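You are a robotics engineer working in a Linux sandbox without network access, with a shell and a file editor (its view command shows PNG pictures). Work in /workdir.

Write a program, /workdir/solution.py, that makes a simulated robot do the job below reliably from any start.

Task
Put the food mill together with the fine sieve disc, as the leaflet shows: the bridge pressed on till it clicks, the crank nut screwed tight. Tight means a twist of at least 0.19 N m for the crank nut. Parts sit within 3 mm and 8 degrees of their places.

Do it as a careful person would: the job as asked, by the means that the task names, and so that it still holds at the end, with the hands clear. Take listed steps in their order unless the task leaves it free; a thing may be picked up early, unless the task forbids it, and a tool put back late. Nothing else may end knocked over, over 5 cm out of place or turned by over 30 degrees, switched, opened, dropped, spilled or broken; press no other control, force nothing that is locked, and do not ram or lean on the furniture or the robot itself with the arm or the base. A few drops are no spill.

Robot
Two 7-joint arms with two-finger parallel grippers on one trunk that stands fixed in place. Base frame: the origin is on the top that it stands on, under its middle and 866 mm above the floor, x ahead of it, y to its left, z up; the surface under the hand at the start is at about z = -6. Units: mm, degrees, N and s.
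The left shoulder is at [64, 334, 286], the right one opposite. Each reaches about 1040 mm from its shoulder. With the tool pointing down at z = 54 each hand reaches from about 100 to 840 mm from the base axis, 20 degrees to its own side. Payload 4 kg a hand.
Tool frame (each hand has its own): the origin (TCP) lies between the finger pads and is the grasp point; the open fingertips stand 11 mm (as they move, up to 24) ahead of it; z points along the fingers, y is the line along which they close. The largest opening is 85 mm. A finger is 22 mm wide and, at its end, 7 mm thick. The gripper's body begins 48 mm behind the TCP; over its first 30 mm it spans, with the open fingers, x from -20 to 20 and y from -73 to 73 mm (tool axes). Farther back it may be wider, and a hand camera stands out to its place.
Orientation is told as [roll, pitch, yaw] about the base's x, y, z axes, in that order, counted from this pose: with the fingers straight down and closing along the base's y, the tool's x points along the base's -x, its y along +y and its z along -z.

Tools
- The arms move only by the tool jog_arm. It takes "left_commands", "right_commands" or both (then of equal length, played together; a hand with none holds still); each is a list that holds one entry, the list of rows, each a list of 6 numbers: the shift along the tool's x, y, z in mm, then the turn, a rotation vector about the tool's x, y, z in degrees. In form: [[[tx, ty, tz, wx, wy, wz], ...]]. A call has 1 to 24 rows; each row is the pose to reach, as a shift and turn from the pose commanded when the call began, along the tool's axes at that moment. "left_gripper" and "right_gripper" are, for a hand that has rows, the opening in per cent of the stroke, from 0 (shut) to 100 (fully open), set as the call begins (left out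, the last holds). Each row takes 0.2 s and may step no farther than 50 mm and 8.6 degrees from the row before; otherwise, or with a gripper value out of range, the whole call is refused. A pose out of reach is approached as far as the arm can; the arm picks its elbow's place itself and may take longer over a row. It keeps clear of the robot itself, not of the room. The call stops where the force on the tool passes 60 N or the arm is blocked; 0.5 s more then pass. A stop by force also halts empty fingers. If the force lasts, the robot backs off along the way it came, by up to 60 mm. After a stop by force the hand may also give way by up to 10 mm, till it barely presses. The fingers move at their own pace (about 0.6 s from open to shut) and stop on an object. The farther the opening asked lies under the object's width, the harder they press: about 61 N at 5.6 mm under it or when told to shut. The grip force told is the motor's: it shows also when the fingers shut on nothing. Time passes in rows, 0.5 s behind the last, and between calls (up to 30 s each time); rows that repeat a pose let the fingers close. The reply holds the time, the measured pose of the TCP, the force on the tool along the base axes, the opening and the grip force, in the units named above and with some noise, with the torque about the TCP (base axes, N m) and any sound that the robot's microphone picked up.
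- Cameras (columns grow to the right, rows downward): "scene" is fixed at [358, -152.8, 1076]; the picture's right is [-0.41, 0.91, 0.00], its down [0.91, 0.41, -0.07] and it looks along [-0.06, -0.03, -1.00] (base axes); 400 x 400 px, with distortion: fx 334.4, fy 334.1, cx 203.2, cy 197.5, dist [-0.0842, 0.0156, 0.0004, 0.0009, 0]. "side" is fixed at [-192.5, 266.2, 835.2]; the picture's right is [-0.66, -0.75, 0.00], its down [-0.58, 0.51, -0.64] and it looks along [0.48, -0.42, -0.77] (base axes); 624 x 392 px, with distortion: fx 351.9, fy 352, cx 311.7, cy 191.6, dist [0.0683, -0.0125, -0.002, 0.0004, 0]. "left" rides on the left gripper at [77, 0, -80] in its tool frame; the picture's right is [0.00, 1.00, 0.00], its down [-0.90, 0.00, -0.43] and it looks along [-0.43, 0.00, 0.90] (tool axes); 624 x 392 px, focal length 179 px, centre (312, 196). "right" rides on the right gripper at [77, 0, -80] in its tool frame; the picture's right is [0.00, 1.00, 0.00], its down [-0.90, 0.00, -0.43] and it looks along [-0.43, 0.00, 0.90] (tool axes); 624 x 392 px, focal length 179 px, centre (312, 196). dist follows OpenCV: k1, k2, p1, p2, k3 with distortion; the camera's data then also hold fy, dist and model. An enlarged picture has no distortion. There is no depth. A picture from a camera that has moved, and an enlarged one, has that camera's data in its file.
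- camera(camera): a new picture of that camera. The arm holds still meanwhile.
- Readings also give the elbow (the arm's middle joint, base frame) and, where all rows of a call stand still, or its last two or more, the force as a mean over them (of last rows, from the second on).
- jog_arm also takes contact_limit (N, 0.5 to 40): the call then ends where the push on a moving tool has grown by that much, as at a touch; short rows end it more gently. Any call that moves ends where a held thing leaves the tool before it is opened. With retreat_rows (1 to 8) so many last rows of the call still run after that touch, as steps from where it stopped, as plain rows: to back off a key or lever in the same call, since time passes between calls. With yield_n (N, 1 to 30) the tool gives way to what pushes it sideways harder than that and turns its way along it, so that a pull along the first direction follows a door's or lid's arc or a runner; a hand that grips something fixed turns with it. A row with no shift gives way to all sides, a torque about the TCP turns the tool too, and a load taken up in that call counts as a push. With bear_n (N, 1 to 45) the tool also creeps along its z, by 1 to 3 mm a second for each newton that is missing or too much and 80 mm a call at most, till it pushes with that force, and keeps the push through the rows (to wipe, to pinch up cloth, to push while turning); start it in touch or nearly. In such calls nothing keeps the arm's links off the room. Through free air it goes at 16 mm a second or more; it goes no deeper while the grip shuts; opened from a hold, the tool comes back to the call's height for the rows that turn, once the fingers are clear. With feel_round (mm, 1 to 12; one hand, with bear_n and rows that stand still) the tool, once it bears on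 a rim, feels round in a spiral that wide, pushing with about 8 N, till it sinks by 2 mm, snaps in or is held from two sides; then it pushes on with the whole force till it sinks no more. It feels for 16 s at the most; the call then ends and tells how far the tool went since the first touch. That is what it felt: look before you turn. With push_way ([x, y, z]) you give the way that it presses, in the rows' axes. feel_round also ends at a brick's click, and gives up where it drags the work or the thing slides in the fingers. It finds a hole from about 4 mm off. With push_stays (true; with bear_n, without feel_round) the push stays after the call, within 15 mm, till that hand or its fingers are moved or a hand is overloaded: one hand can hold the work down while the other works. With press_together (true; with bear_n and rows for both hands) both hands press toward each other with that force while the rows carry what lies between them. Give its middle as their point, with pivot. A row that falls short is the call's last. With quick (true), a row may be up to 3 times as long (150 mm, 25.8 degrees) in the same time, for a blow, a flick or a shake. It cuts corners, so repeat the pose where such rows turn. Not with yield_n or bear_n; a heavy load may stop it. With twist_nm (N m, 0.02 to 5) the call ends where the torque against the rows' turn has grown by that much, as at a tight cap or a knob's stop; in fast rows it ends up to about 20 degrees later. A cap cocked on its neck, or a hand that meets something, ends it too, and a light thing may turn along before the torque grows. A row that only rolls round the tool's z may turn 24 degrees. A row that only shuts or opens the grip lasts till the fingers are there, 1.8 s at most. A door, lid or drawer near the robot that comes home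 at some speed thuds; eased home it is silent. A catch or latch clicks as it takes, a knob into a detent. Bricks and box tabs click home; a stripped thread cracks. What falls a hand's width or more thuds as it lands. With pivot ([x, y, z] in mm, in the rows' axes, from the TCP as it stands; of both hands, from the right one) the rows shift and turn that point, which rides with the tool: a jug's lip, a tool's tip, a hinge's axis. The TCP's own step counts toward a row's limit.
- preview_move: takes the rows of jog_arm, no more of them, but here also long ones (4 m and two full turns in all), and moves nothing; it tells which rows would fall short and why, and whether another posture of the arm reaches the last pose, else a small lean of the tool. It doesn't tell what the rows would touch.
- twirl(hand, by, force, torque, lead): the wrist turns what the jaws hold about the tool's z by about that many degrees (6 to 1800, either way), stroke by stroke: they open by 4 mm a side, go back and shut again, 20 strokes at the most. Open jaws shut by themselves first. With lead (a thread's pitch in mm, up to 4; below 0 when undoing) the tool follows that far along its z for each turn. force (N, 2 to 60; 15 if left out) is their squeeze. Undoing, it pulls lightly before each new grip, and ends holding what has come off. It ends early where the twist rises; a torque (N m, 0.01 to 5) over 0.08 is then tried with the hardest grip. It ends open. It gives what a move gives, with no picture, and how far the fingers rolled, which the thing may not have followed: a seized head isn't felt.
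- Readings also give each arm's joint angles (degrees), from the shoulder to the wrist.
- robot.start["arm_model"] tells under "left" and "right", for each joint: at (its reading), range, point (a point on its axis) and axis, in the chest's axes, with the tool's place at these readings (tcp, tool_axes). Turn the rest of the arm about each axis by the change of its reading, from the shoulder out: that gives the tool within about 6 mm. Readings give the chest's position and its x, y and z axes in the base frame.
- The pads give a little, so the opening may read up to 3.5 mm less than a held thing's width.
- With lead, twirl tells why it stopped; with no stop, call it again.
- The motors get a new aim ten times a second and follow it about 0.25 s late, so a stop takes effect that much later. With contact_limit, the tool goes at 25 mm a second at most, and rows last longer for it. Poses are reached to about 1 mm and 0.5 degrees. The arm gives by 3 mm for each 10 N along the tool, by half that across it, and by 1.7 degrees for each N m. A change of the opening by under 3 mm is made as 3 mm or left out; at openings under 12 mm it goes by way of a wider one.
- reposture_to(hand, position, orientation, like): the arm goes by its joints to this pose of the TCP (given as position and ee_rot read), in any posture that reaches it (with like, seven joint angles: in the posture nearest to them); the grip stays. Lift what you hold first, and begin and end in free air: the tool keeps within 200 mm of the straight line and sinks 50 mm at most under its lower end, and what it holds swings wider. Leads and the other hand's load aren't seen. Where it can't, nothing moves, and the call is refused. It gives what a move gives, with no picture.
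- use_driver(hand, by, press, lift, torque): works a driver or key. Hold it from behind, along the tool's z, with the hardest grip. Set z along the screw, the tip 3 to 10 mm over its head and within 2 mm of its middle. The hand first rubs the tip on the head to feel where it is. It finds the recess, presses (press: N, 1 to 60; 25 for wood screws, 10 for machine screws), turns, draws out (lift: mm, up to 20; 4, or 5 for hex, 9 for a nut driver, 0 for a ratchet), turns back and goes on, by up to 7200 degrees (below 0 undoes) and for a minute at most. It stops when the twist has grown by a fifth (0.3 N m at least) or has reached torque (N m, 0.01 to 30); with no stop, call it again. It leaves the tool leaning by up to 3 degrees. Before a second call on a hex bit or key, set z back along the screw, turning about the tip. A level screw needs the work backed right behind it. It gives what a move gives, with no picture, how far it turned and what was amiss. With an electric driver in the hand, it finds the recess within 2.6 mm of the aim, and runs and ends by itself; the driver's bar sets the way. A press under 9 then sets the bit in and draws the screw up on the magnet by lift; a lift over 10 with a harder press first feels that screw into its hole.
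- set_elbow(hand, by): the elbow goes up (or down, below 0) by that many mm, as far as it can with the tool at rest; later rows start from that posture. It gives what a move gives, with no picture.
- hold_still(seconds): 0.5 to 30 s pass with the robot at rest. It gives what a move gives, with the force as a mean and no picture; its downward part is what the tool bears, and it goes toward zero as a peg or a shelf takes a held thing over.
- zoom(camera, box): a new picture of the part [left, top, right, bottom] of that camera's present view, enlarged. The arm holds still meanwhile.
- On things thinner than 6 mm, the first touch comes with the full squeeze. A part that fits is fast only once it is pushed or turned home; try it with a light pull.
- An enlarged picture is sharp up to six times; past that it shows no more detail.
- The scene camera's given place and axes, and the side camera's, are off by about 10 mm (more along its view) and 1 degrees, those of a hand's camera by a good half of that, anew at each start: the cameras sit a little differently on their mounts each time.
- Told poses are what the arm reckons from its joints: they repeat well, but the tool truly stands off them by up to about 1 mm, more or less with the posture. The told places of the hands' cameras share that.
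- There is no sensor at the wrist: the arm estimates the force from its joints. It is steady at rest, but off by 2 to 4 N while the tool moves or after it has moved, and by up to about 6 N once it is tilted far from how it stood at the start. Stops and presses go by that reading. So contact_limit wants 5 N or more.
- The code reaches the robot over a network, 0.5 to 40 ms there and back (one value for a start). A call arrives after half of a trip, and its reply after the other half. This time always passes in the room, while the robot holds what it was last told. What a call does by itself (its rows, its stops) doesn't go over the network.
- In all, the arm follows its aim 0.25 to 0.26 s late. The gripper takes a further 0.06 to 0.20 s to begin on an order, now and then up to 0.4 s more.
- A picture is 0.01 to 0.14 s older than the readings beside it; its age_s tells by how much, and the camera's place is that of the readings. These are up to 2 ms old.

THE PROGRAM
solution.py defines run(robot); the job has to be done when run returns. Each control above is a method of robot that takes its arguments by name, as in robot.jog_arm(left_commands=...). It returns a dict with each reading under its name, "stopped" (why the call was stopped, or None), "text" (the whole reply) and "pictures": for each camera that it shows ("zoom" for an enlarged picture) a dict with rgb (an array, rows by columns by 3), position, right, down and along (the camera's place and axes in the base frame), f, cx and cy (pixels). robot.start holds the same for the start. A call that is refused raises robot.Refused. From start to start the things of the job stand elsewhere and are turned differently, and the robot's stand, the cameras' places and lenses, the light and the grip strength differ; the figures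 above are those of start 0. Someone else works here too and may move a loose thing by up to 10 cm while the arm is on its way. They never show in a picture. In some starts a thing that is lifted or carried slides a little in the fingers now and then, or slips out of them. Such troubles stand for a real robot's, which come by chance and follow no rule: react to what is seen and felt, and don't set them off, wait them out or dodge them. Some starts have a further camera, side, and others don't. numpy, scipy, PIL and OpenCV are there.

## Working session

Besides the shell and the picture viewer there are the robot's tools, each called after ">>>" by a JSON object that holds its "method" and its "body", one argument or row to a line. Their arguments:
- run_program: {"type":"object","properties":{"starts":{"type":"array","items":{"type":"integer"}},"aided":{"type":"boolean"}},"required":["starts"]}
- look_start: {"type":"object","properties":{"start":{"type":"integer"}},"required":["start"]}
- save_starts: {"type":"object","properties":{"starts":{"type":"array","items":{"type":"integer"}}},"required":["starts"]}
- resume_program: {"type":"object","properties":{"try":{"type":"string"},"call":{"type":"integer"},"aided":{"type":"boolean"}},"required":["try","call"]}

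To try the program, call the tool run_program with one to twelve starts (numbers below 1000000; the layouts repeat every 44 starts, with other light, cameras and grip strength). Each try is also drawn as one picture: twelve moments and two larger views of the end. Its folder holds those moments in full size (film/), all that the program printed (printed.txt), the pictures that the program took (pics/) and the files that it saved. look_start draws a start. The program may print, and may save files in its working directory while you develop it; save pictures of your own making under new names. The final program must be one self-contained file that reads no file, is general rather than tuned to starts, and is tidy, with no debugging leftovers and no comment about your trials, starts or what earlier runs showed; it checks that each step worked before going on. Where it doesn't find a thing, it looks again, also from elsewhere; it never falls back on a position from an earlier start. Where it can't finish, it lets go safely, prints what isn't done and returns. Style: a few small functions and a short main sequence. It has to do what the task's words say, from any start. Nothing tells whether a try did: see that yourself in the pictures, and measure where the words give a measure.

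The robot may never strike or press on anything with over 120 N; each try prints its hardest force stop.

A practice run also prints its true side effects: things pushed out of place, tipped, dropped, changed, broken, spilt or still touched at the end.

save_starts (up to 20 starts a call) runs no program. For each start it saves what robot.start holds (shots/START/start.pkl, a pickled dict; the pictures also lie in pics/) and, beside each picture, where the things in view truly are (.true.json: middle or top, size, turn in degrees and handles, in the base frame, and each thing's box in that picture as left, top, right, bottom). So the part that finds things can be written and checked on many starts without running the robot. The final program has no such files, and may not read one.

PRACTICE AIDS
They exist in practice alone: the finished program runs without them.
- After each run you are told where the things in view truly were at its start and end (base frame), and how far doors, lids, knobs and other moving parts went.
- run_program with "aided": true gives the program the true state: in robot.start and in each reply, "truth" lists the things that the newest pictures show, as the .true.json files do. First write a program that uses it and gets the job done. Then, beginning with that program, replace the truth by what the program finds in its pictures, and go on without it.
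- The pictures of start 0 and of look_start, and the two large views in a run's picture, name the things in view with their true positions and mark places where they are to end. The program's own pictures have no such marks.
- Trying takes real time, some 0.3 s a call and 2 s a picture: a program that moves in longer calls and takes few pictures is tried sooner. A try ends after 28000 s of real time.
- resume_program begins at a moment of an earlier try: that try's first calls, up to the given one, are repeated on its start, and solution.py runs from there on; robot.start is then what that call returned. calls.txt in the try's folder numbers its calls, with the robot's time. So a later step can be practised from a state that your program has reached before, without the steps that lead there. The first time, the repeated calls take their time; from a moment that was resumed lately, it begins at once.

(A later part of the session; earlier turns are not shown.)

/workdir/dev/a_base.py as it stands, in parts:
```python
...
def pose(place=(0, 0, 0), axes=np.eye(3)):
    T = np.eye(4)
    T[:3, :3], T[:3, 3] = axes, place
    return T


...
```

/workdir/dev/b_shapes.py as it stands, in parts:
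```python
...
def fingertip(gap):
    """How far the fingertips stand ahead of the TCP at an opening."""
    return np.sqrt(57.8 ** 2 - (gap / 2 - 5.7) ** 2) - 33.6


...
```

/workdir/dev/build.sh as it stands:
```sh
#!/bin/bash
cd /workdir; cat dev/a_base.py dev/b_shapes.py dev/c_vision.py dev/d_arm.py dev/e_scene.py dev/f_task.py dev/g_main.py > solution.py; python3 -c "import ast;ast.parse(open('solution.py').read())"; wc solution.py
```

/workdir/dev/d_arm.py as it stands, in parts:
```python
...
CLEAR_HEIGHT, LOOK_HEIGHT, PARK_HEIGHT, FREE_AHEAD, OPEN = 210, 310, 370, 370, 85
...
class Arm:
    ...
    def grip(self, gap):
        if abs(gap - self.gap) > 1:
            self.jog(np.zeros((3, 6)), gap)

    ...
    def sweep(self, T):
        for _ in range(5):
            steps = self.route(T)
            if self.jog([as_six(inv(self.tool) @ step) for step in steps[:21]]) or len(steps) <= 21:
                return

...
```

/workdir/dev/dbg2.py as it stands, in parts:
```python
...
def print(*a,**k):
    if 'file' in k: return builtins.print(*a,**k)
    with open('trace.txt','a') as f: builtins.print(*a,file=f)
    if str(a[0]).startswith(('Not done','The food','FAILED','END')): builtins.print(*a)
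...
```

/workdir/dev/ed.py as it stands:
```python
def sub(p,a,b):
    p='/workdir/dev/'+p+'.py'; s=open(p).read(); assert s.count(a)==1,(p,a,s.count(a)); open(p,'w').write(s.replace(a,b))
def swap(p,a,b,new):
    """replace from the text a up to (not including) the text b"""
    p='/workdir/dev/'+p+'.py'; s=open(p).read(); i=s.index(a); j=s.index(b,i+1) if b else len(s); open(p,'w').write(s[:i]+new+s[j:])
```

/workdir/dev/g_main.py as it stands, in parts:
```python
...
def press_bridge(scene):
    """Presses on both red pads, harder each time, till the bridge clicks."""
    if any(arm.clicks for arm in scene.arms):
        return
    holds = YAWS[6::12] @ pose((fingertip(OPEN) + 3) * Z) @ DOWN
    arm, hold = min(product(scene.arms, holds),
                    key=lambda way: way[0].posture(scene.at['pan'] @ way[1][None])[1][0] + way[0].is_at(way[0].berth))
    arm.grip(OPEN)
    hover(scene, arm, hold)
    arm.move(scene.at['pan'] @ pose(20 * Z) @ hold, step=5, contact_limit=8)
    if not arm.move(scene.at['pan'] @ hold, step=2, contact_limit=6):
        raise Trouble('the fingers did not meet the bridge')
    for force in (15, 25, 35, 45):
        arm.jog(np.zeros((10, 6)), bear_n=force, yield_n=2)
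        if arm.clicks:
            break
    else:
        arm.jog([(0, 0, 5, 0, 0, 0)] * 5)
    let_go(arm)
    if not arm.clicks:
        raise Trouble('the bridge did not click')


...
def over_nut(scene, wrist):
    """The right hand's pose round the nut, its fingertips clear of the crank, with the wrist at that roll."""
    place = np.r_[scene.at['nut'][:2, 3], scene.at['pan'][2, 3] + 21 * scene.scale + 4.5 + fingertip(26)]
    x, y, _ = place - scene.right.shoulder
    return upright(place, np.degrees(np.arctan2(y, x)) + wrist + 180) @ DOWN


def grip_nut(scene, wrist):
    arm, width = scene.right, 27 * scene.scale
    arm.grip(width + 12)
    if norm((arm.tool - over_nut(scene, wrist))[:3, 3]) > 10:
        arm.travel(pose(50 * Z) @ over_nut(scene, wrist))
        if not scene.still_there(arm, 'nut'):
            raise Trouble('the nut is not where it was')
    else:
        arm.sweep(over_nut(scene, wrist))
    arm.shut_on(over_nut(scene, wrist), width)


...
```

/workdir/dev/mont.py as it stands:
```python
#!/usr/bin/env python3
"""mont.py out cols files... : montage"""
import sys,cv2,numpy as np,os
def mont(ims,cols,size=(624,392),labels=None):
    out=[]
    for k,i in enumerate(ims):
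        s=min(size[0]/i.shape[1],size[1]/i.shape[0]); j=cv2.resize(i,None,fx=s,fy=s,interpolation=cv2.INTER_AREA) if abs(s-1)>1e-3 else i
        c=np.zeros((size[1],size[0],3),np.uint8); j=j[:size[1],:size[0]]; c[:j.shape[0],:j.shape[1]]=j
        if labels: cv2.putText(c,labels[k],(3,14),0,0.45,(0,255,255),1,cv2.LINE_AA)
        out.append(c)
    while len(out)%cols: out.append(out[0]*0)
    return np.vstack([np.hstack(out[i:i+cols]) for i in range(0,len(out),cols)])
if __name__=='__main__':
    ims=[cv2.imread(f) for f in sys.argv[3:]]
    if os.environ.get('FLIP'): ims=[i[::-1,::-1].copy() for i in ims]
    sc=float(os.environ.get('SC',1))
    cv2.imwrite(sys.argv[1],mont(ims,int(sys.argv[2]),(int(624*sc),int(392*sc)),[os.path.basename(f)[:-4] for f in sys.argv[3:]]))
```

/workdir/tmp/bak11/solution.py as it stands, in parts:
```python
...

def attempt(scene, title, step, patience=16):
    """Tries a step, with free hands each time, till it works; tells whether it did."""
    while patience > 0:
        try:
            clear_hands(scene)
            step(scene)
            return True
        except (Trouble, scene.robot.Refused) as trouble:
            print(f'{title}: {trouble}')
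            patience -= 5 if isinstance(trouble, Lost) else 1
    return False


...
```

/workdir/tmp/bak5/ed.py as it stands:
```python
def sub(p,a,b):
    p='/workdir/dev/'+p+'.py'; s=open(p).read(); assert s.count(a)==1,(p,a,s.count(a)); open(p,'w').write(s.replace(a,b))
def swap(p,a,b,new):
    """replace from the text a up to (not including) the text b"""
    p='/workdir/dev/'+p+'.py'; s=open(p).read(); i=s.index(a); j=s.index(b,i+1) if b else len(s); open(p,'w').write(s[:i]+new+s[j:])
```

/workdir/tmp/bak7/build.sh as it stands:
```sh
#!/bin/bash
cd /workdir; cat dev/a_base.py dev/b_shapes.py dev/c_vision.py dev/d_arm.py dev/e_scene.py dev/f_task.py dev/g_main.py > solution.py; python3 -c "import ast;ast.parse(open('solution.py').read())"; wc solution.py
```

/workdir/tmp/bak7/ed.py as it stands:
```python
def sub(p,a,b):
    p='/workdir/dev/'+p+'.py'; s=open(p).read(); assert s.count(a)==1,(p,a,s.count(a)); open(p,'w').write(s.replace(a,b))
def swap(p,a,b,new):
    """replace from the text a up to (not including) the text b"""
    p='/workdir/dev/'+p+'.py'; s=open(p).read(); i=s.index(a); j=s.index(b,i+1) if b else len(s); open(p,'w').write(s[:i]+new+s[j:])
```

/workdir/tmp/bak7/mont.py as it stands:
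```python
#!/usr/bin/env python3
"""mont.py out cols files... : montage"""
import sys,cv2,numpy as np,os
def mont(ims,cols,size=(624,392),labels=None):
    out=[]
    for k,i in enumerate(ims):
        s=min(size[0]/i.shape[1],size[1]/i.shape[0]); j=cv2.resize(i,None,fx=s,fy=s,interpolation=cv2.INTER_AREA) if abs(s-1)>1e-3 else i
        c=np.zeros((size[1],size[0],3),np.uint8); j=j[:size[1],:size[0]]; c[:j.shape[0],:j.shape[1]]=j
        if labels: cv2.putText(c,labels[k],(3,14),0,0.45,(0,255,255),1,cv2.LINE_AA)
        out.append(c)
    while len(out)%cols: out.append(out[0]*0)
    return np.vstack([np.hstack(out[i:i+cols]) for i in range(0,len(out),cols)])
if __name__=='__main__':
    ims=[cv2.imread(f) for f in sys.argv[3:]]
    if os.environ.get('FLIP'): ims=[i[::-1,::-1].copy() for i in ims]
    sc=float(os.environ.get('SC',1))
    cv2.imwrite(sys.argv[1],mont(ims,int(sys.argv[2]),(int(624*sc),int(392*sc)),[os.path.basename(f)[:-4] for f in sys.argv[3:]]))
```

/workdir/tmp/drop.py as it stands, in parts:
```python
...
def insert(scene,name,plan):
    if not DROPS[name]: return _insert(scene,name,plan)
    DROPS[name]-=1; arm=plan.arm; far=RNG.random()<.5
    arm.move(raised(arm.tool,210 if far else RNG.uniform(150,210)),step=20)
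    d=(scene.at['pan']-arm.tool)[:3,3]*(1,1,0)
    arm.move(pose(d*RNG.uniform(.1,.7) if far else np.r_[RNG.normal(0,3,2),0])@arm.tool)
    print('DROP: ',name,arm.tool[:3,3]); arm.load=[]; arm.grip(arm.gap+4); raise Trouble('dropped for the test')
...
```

View /workdir/tmp/m.png

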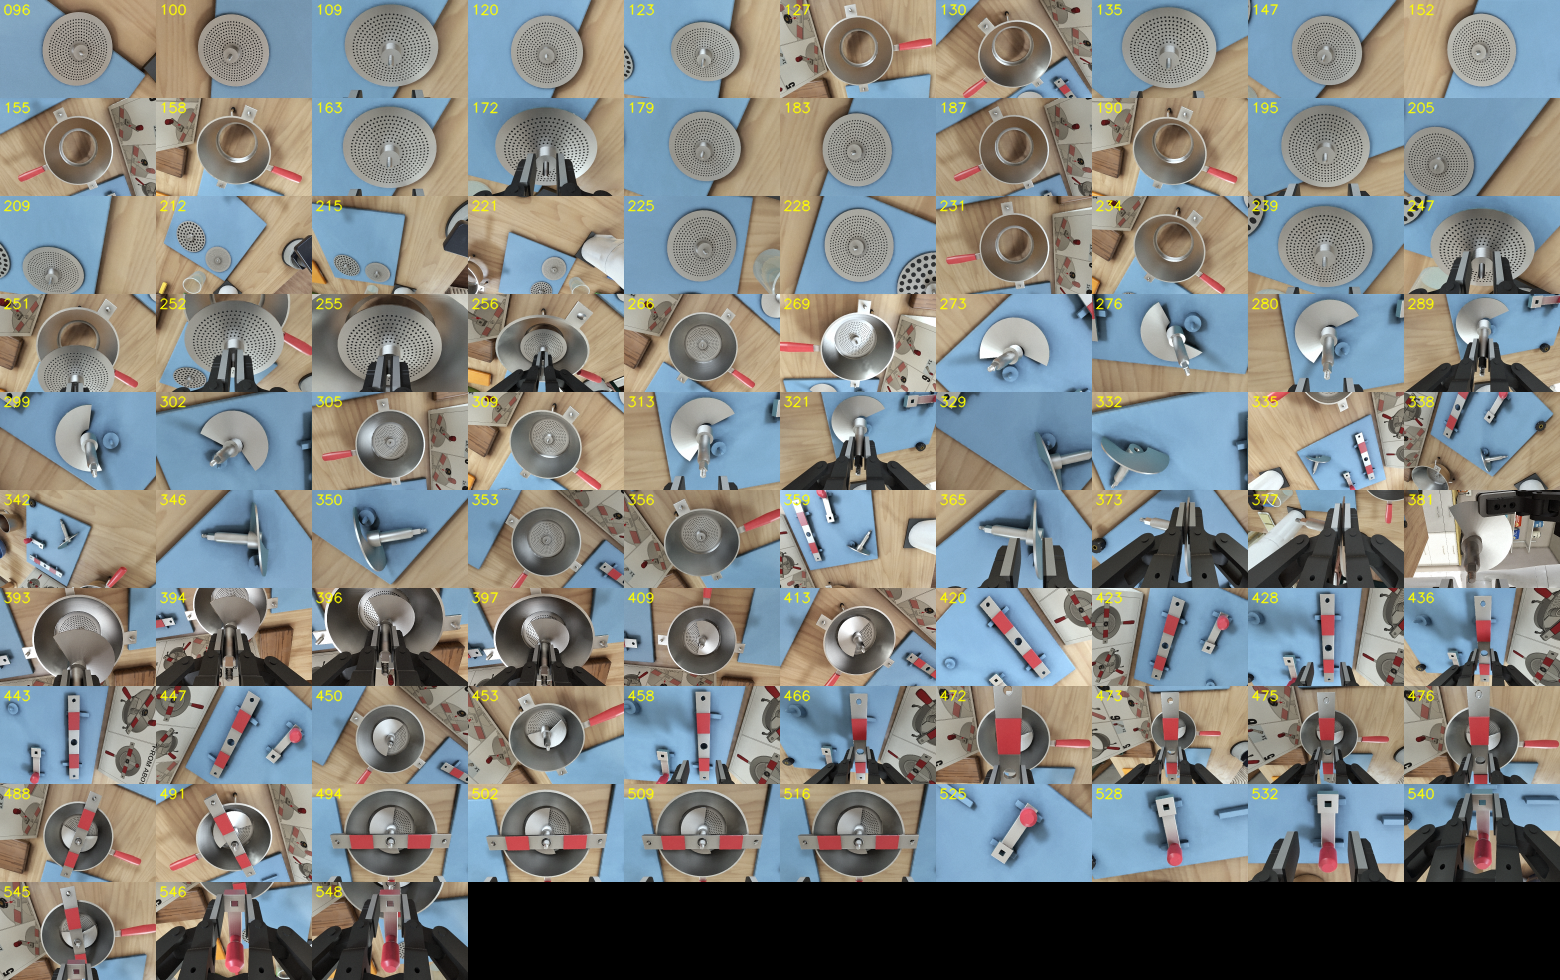

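```bash
cd /workdir && python - <<'E'
import sys; sys.path.insert(0,'dev')
from ed import *
sub('g_main',"""    arm.grip(width + 12)
    if norm((arm.tool - over_nut(scene, wrist))[:3, 3]) > 10:
""","""    if norm((arm.tool - over_nut(scene, wrist))[:3, 3]) > 10:
        arm.grip(width + 12)
""")
sub('g_main',"""    else:
        arm.sweep(over_nut(scene, wrist))
""","""    else:
        arm.grip(width + 6)  # barely open, the fingers keep the nut near their middle as they roll back
        arm.sweep(over_nut(scene, wrist))
""")
sub('g_main',"pose((fingertip(OPEN) + 3) * Z)","pose((fingertip(OPEN) - 3) * Z)")
sub('g_main',"scene.at['pan'] @ pose(20 * Z) @ hold","scene.at['pan'] @ pose(26 * Z) @ hold")
E
bash dev/build.sh
cat > dev/sheet.py <<'E'
#!/usr/bin/env python3
"""sheet.py RUN a b cols : montage of pics[a:b]"""
import sys,glob,os,cv2
sys.path.insert(0,'/workdir/dev')
from mont import mont
run,a,b,c=sys.argv[1],*map(int,sys.argv[2:5])
fs=sorted(glob.glob(f'/workdir/runs/{run}/pics/*_zoom.png'),key=lambda f:int(os.path.basename(f).split('_')[0]));print(len(fs));fs=fs[a:b]
w=1560//c
cv2.imwrite(sys.argv[5] if len(sys.argv)>5 else '/workdir/tmp/m.png',mont([cv2.imread(f) for f in fs],c,(w,w*392//624),[os.path.basename(f).split('_')[0] for f in fs]))
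E
python dev/sheet.py 055_start457 -64 -8 8 tmp/m.png; python dev/sheet.py 055_start447 56 -22 12 tmp/m2.png
```

```text
 1337  8431 65034 solution.py
112
184
```

View /workdir/tmp/m.png

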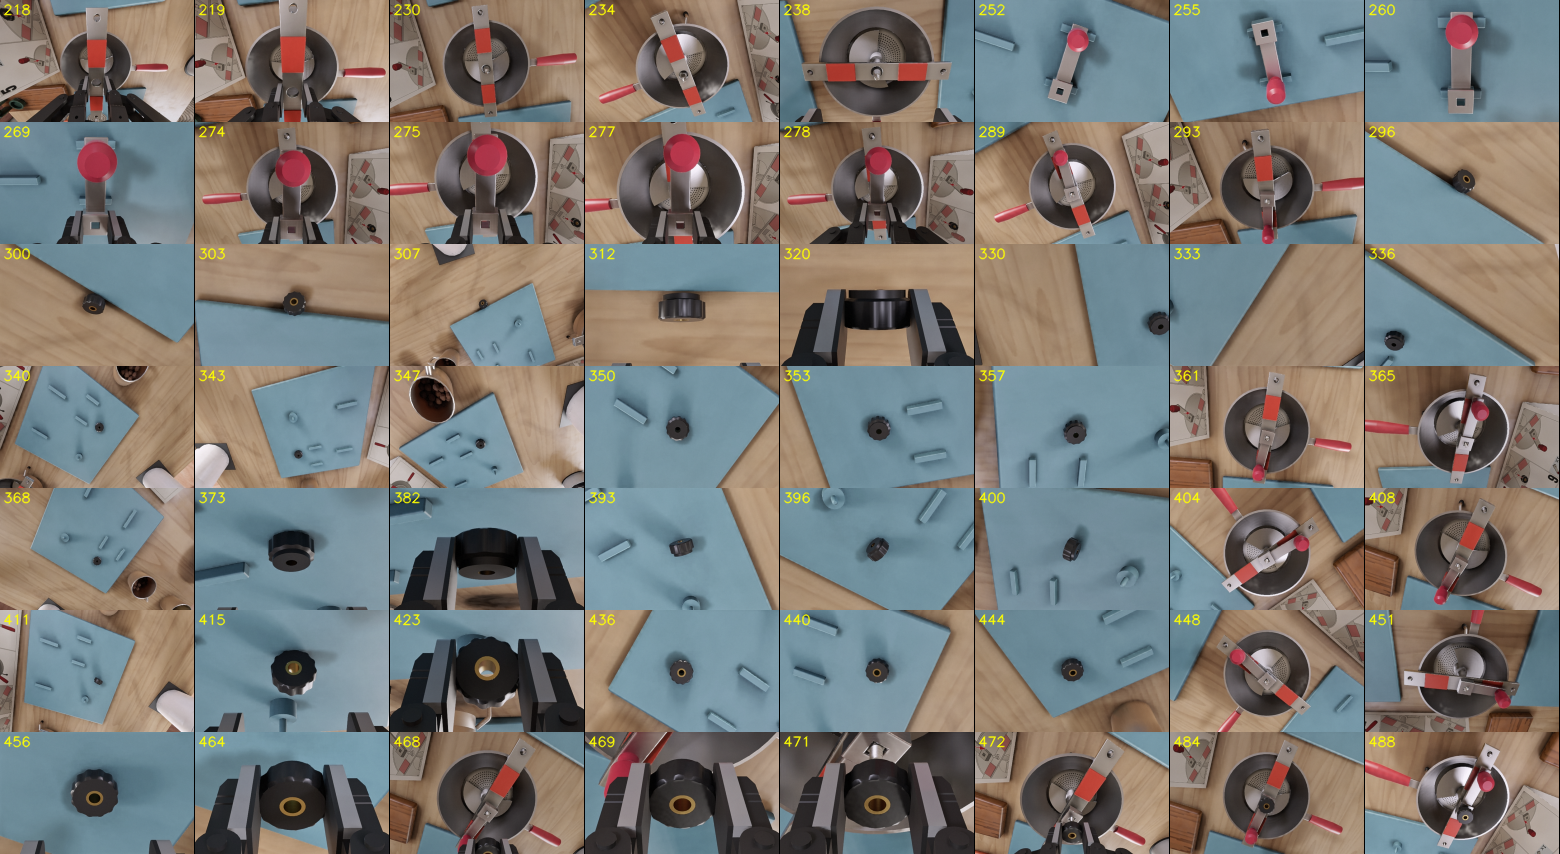

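View /workdir/tmp/m2.png

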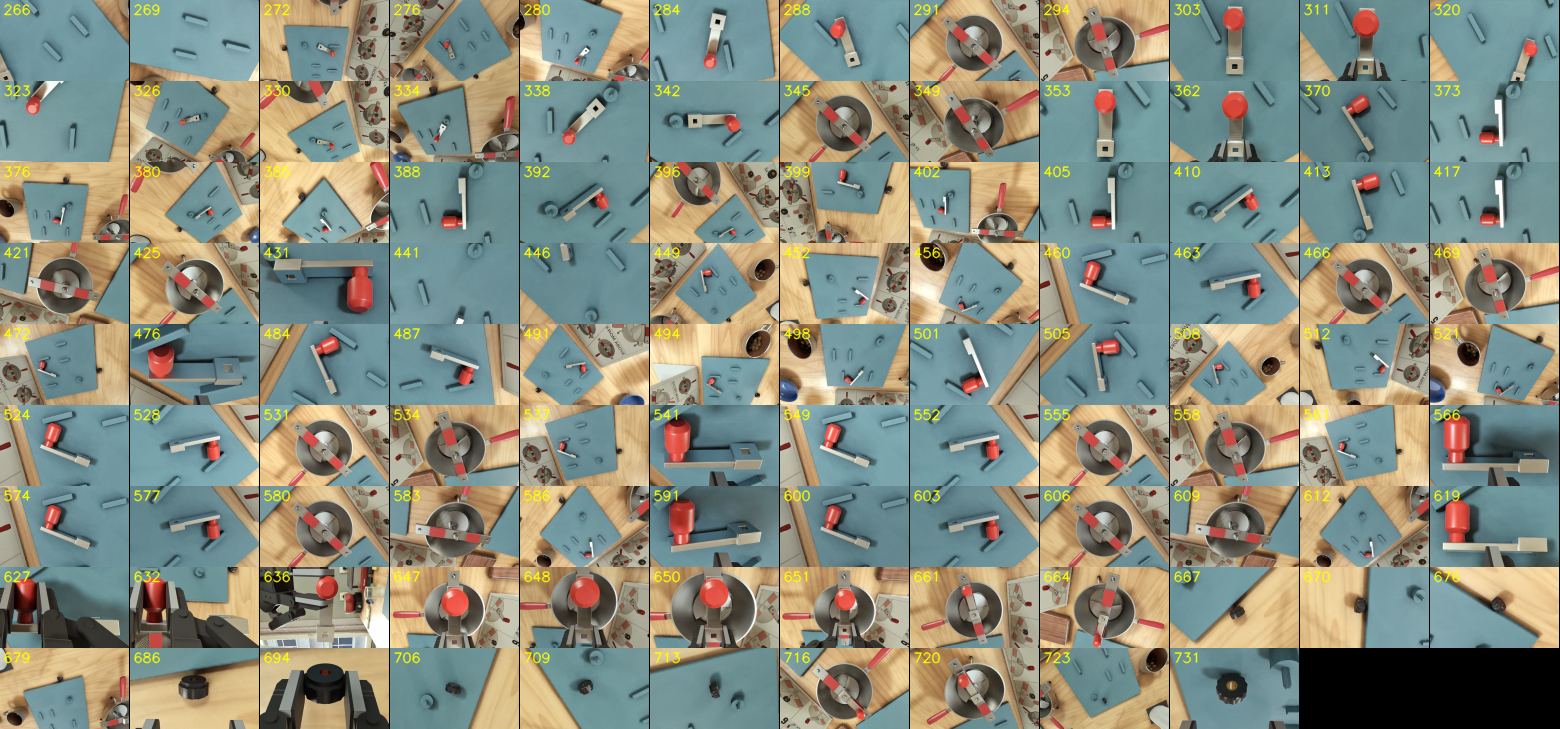

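```bash
cd /workdir && python - <<'E'
import sys; sys.path.insert(0,'dev')
from ed import *
sub('g_main',"patience=16","patience=24")
sub('g_main',"patience -= 5 if","patience -= 8 if")
E
cp tmp/bak11/solution.py tmp/solution_run055.py; bash dev/build.sh; diff tmp/solution_run055.py solution.py; mkdir -p tmp/bak12; cp dev/[a-g]_*.py solution.py tmp/bak12/; md5sum solution.py
```

```text
 1337  8431 65034 solution.py
1185c1185
<     holds = YAWS[6::12] @ pose((fingertip(OPEN) + 3) * Z) @ DOWN
---
>     holds = YAWS[6::12] @ pose((fingertip(OPEN) - 3) * Z) @ DOWN
1190c1190
<     arm.move(scene.at['pan'] @ pose(20 * Z) @ hold, step=5, contact_limit=8)
---
>     arm.move(scene.at['pan'] @ pose(26 * Z) @ hold, step=5, contact_limit=8)
1237d1236
<     arm.grip(width + 12)
1238a1238
>         arm.grip(width + 12)
1242a1243
>         arm.grip(width + 6)  # barely open, the fingers keep the nut near their middle as they roll back
1317c1318
< def attempt(scene, title, step, patience=16):
---
> def attempt(scene, title, step, patience=24):
1326c1327
<             patience -= 5 if isinstance(trouble, Lost) else 1
---
>             patience -= 8 if isinstance(trouble, Lost) else 1
0e5cf1c7c67000c33b04bb3d29446045  solution.py
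```

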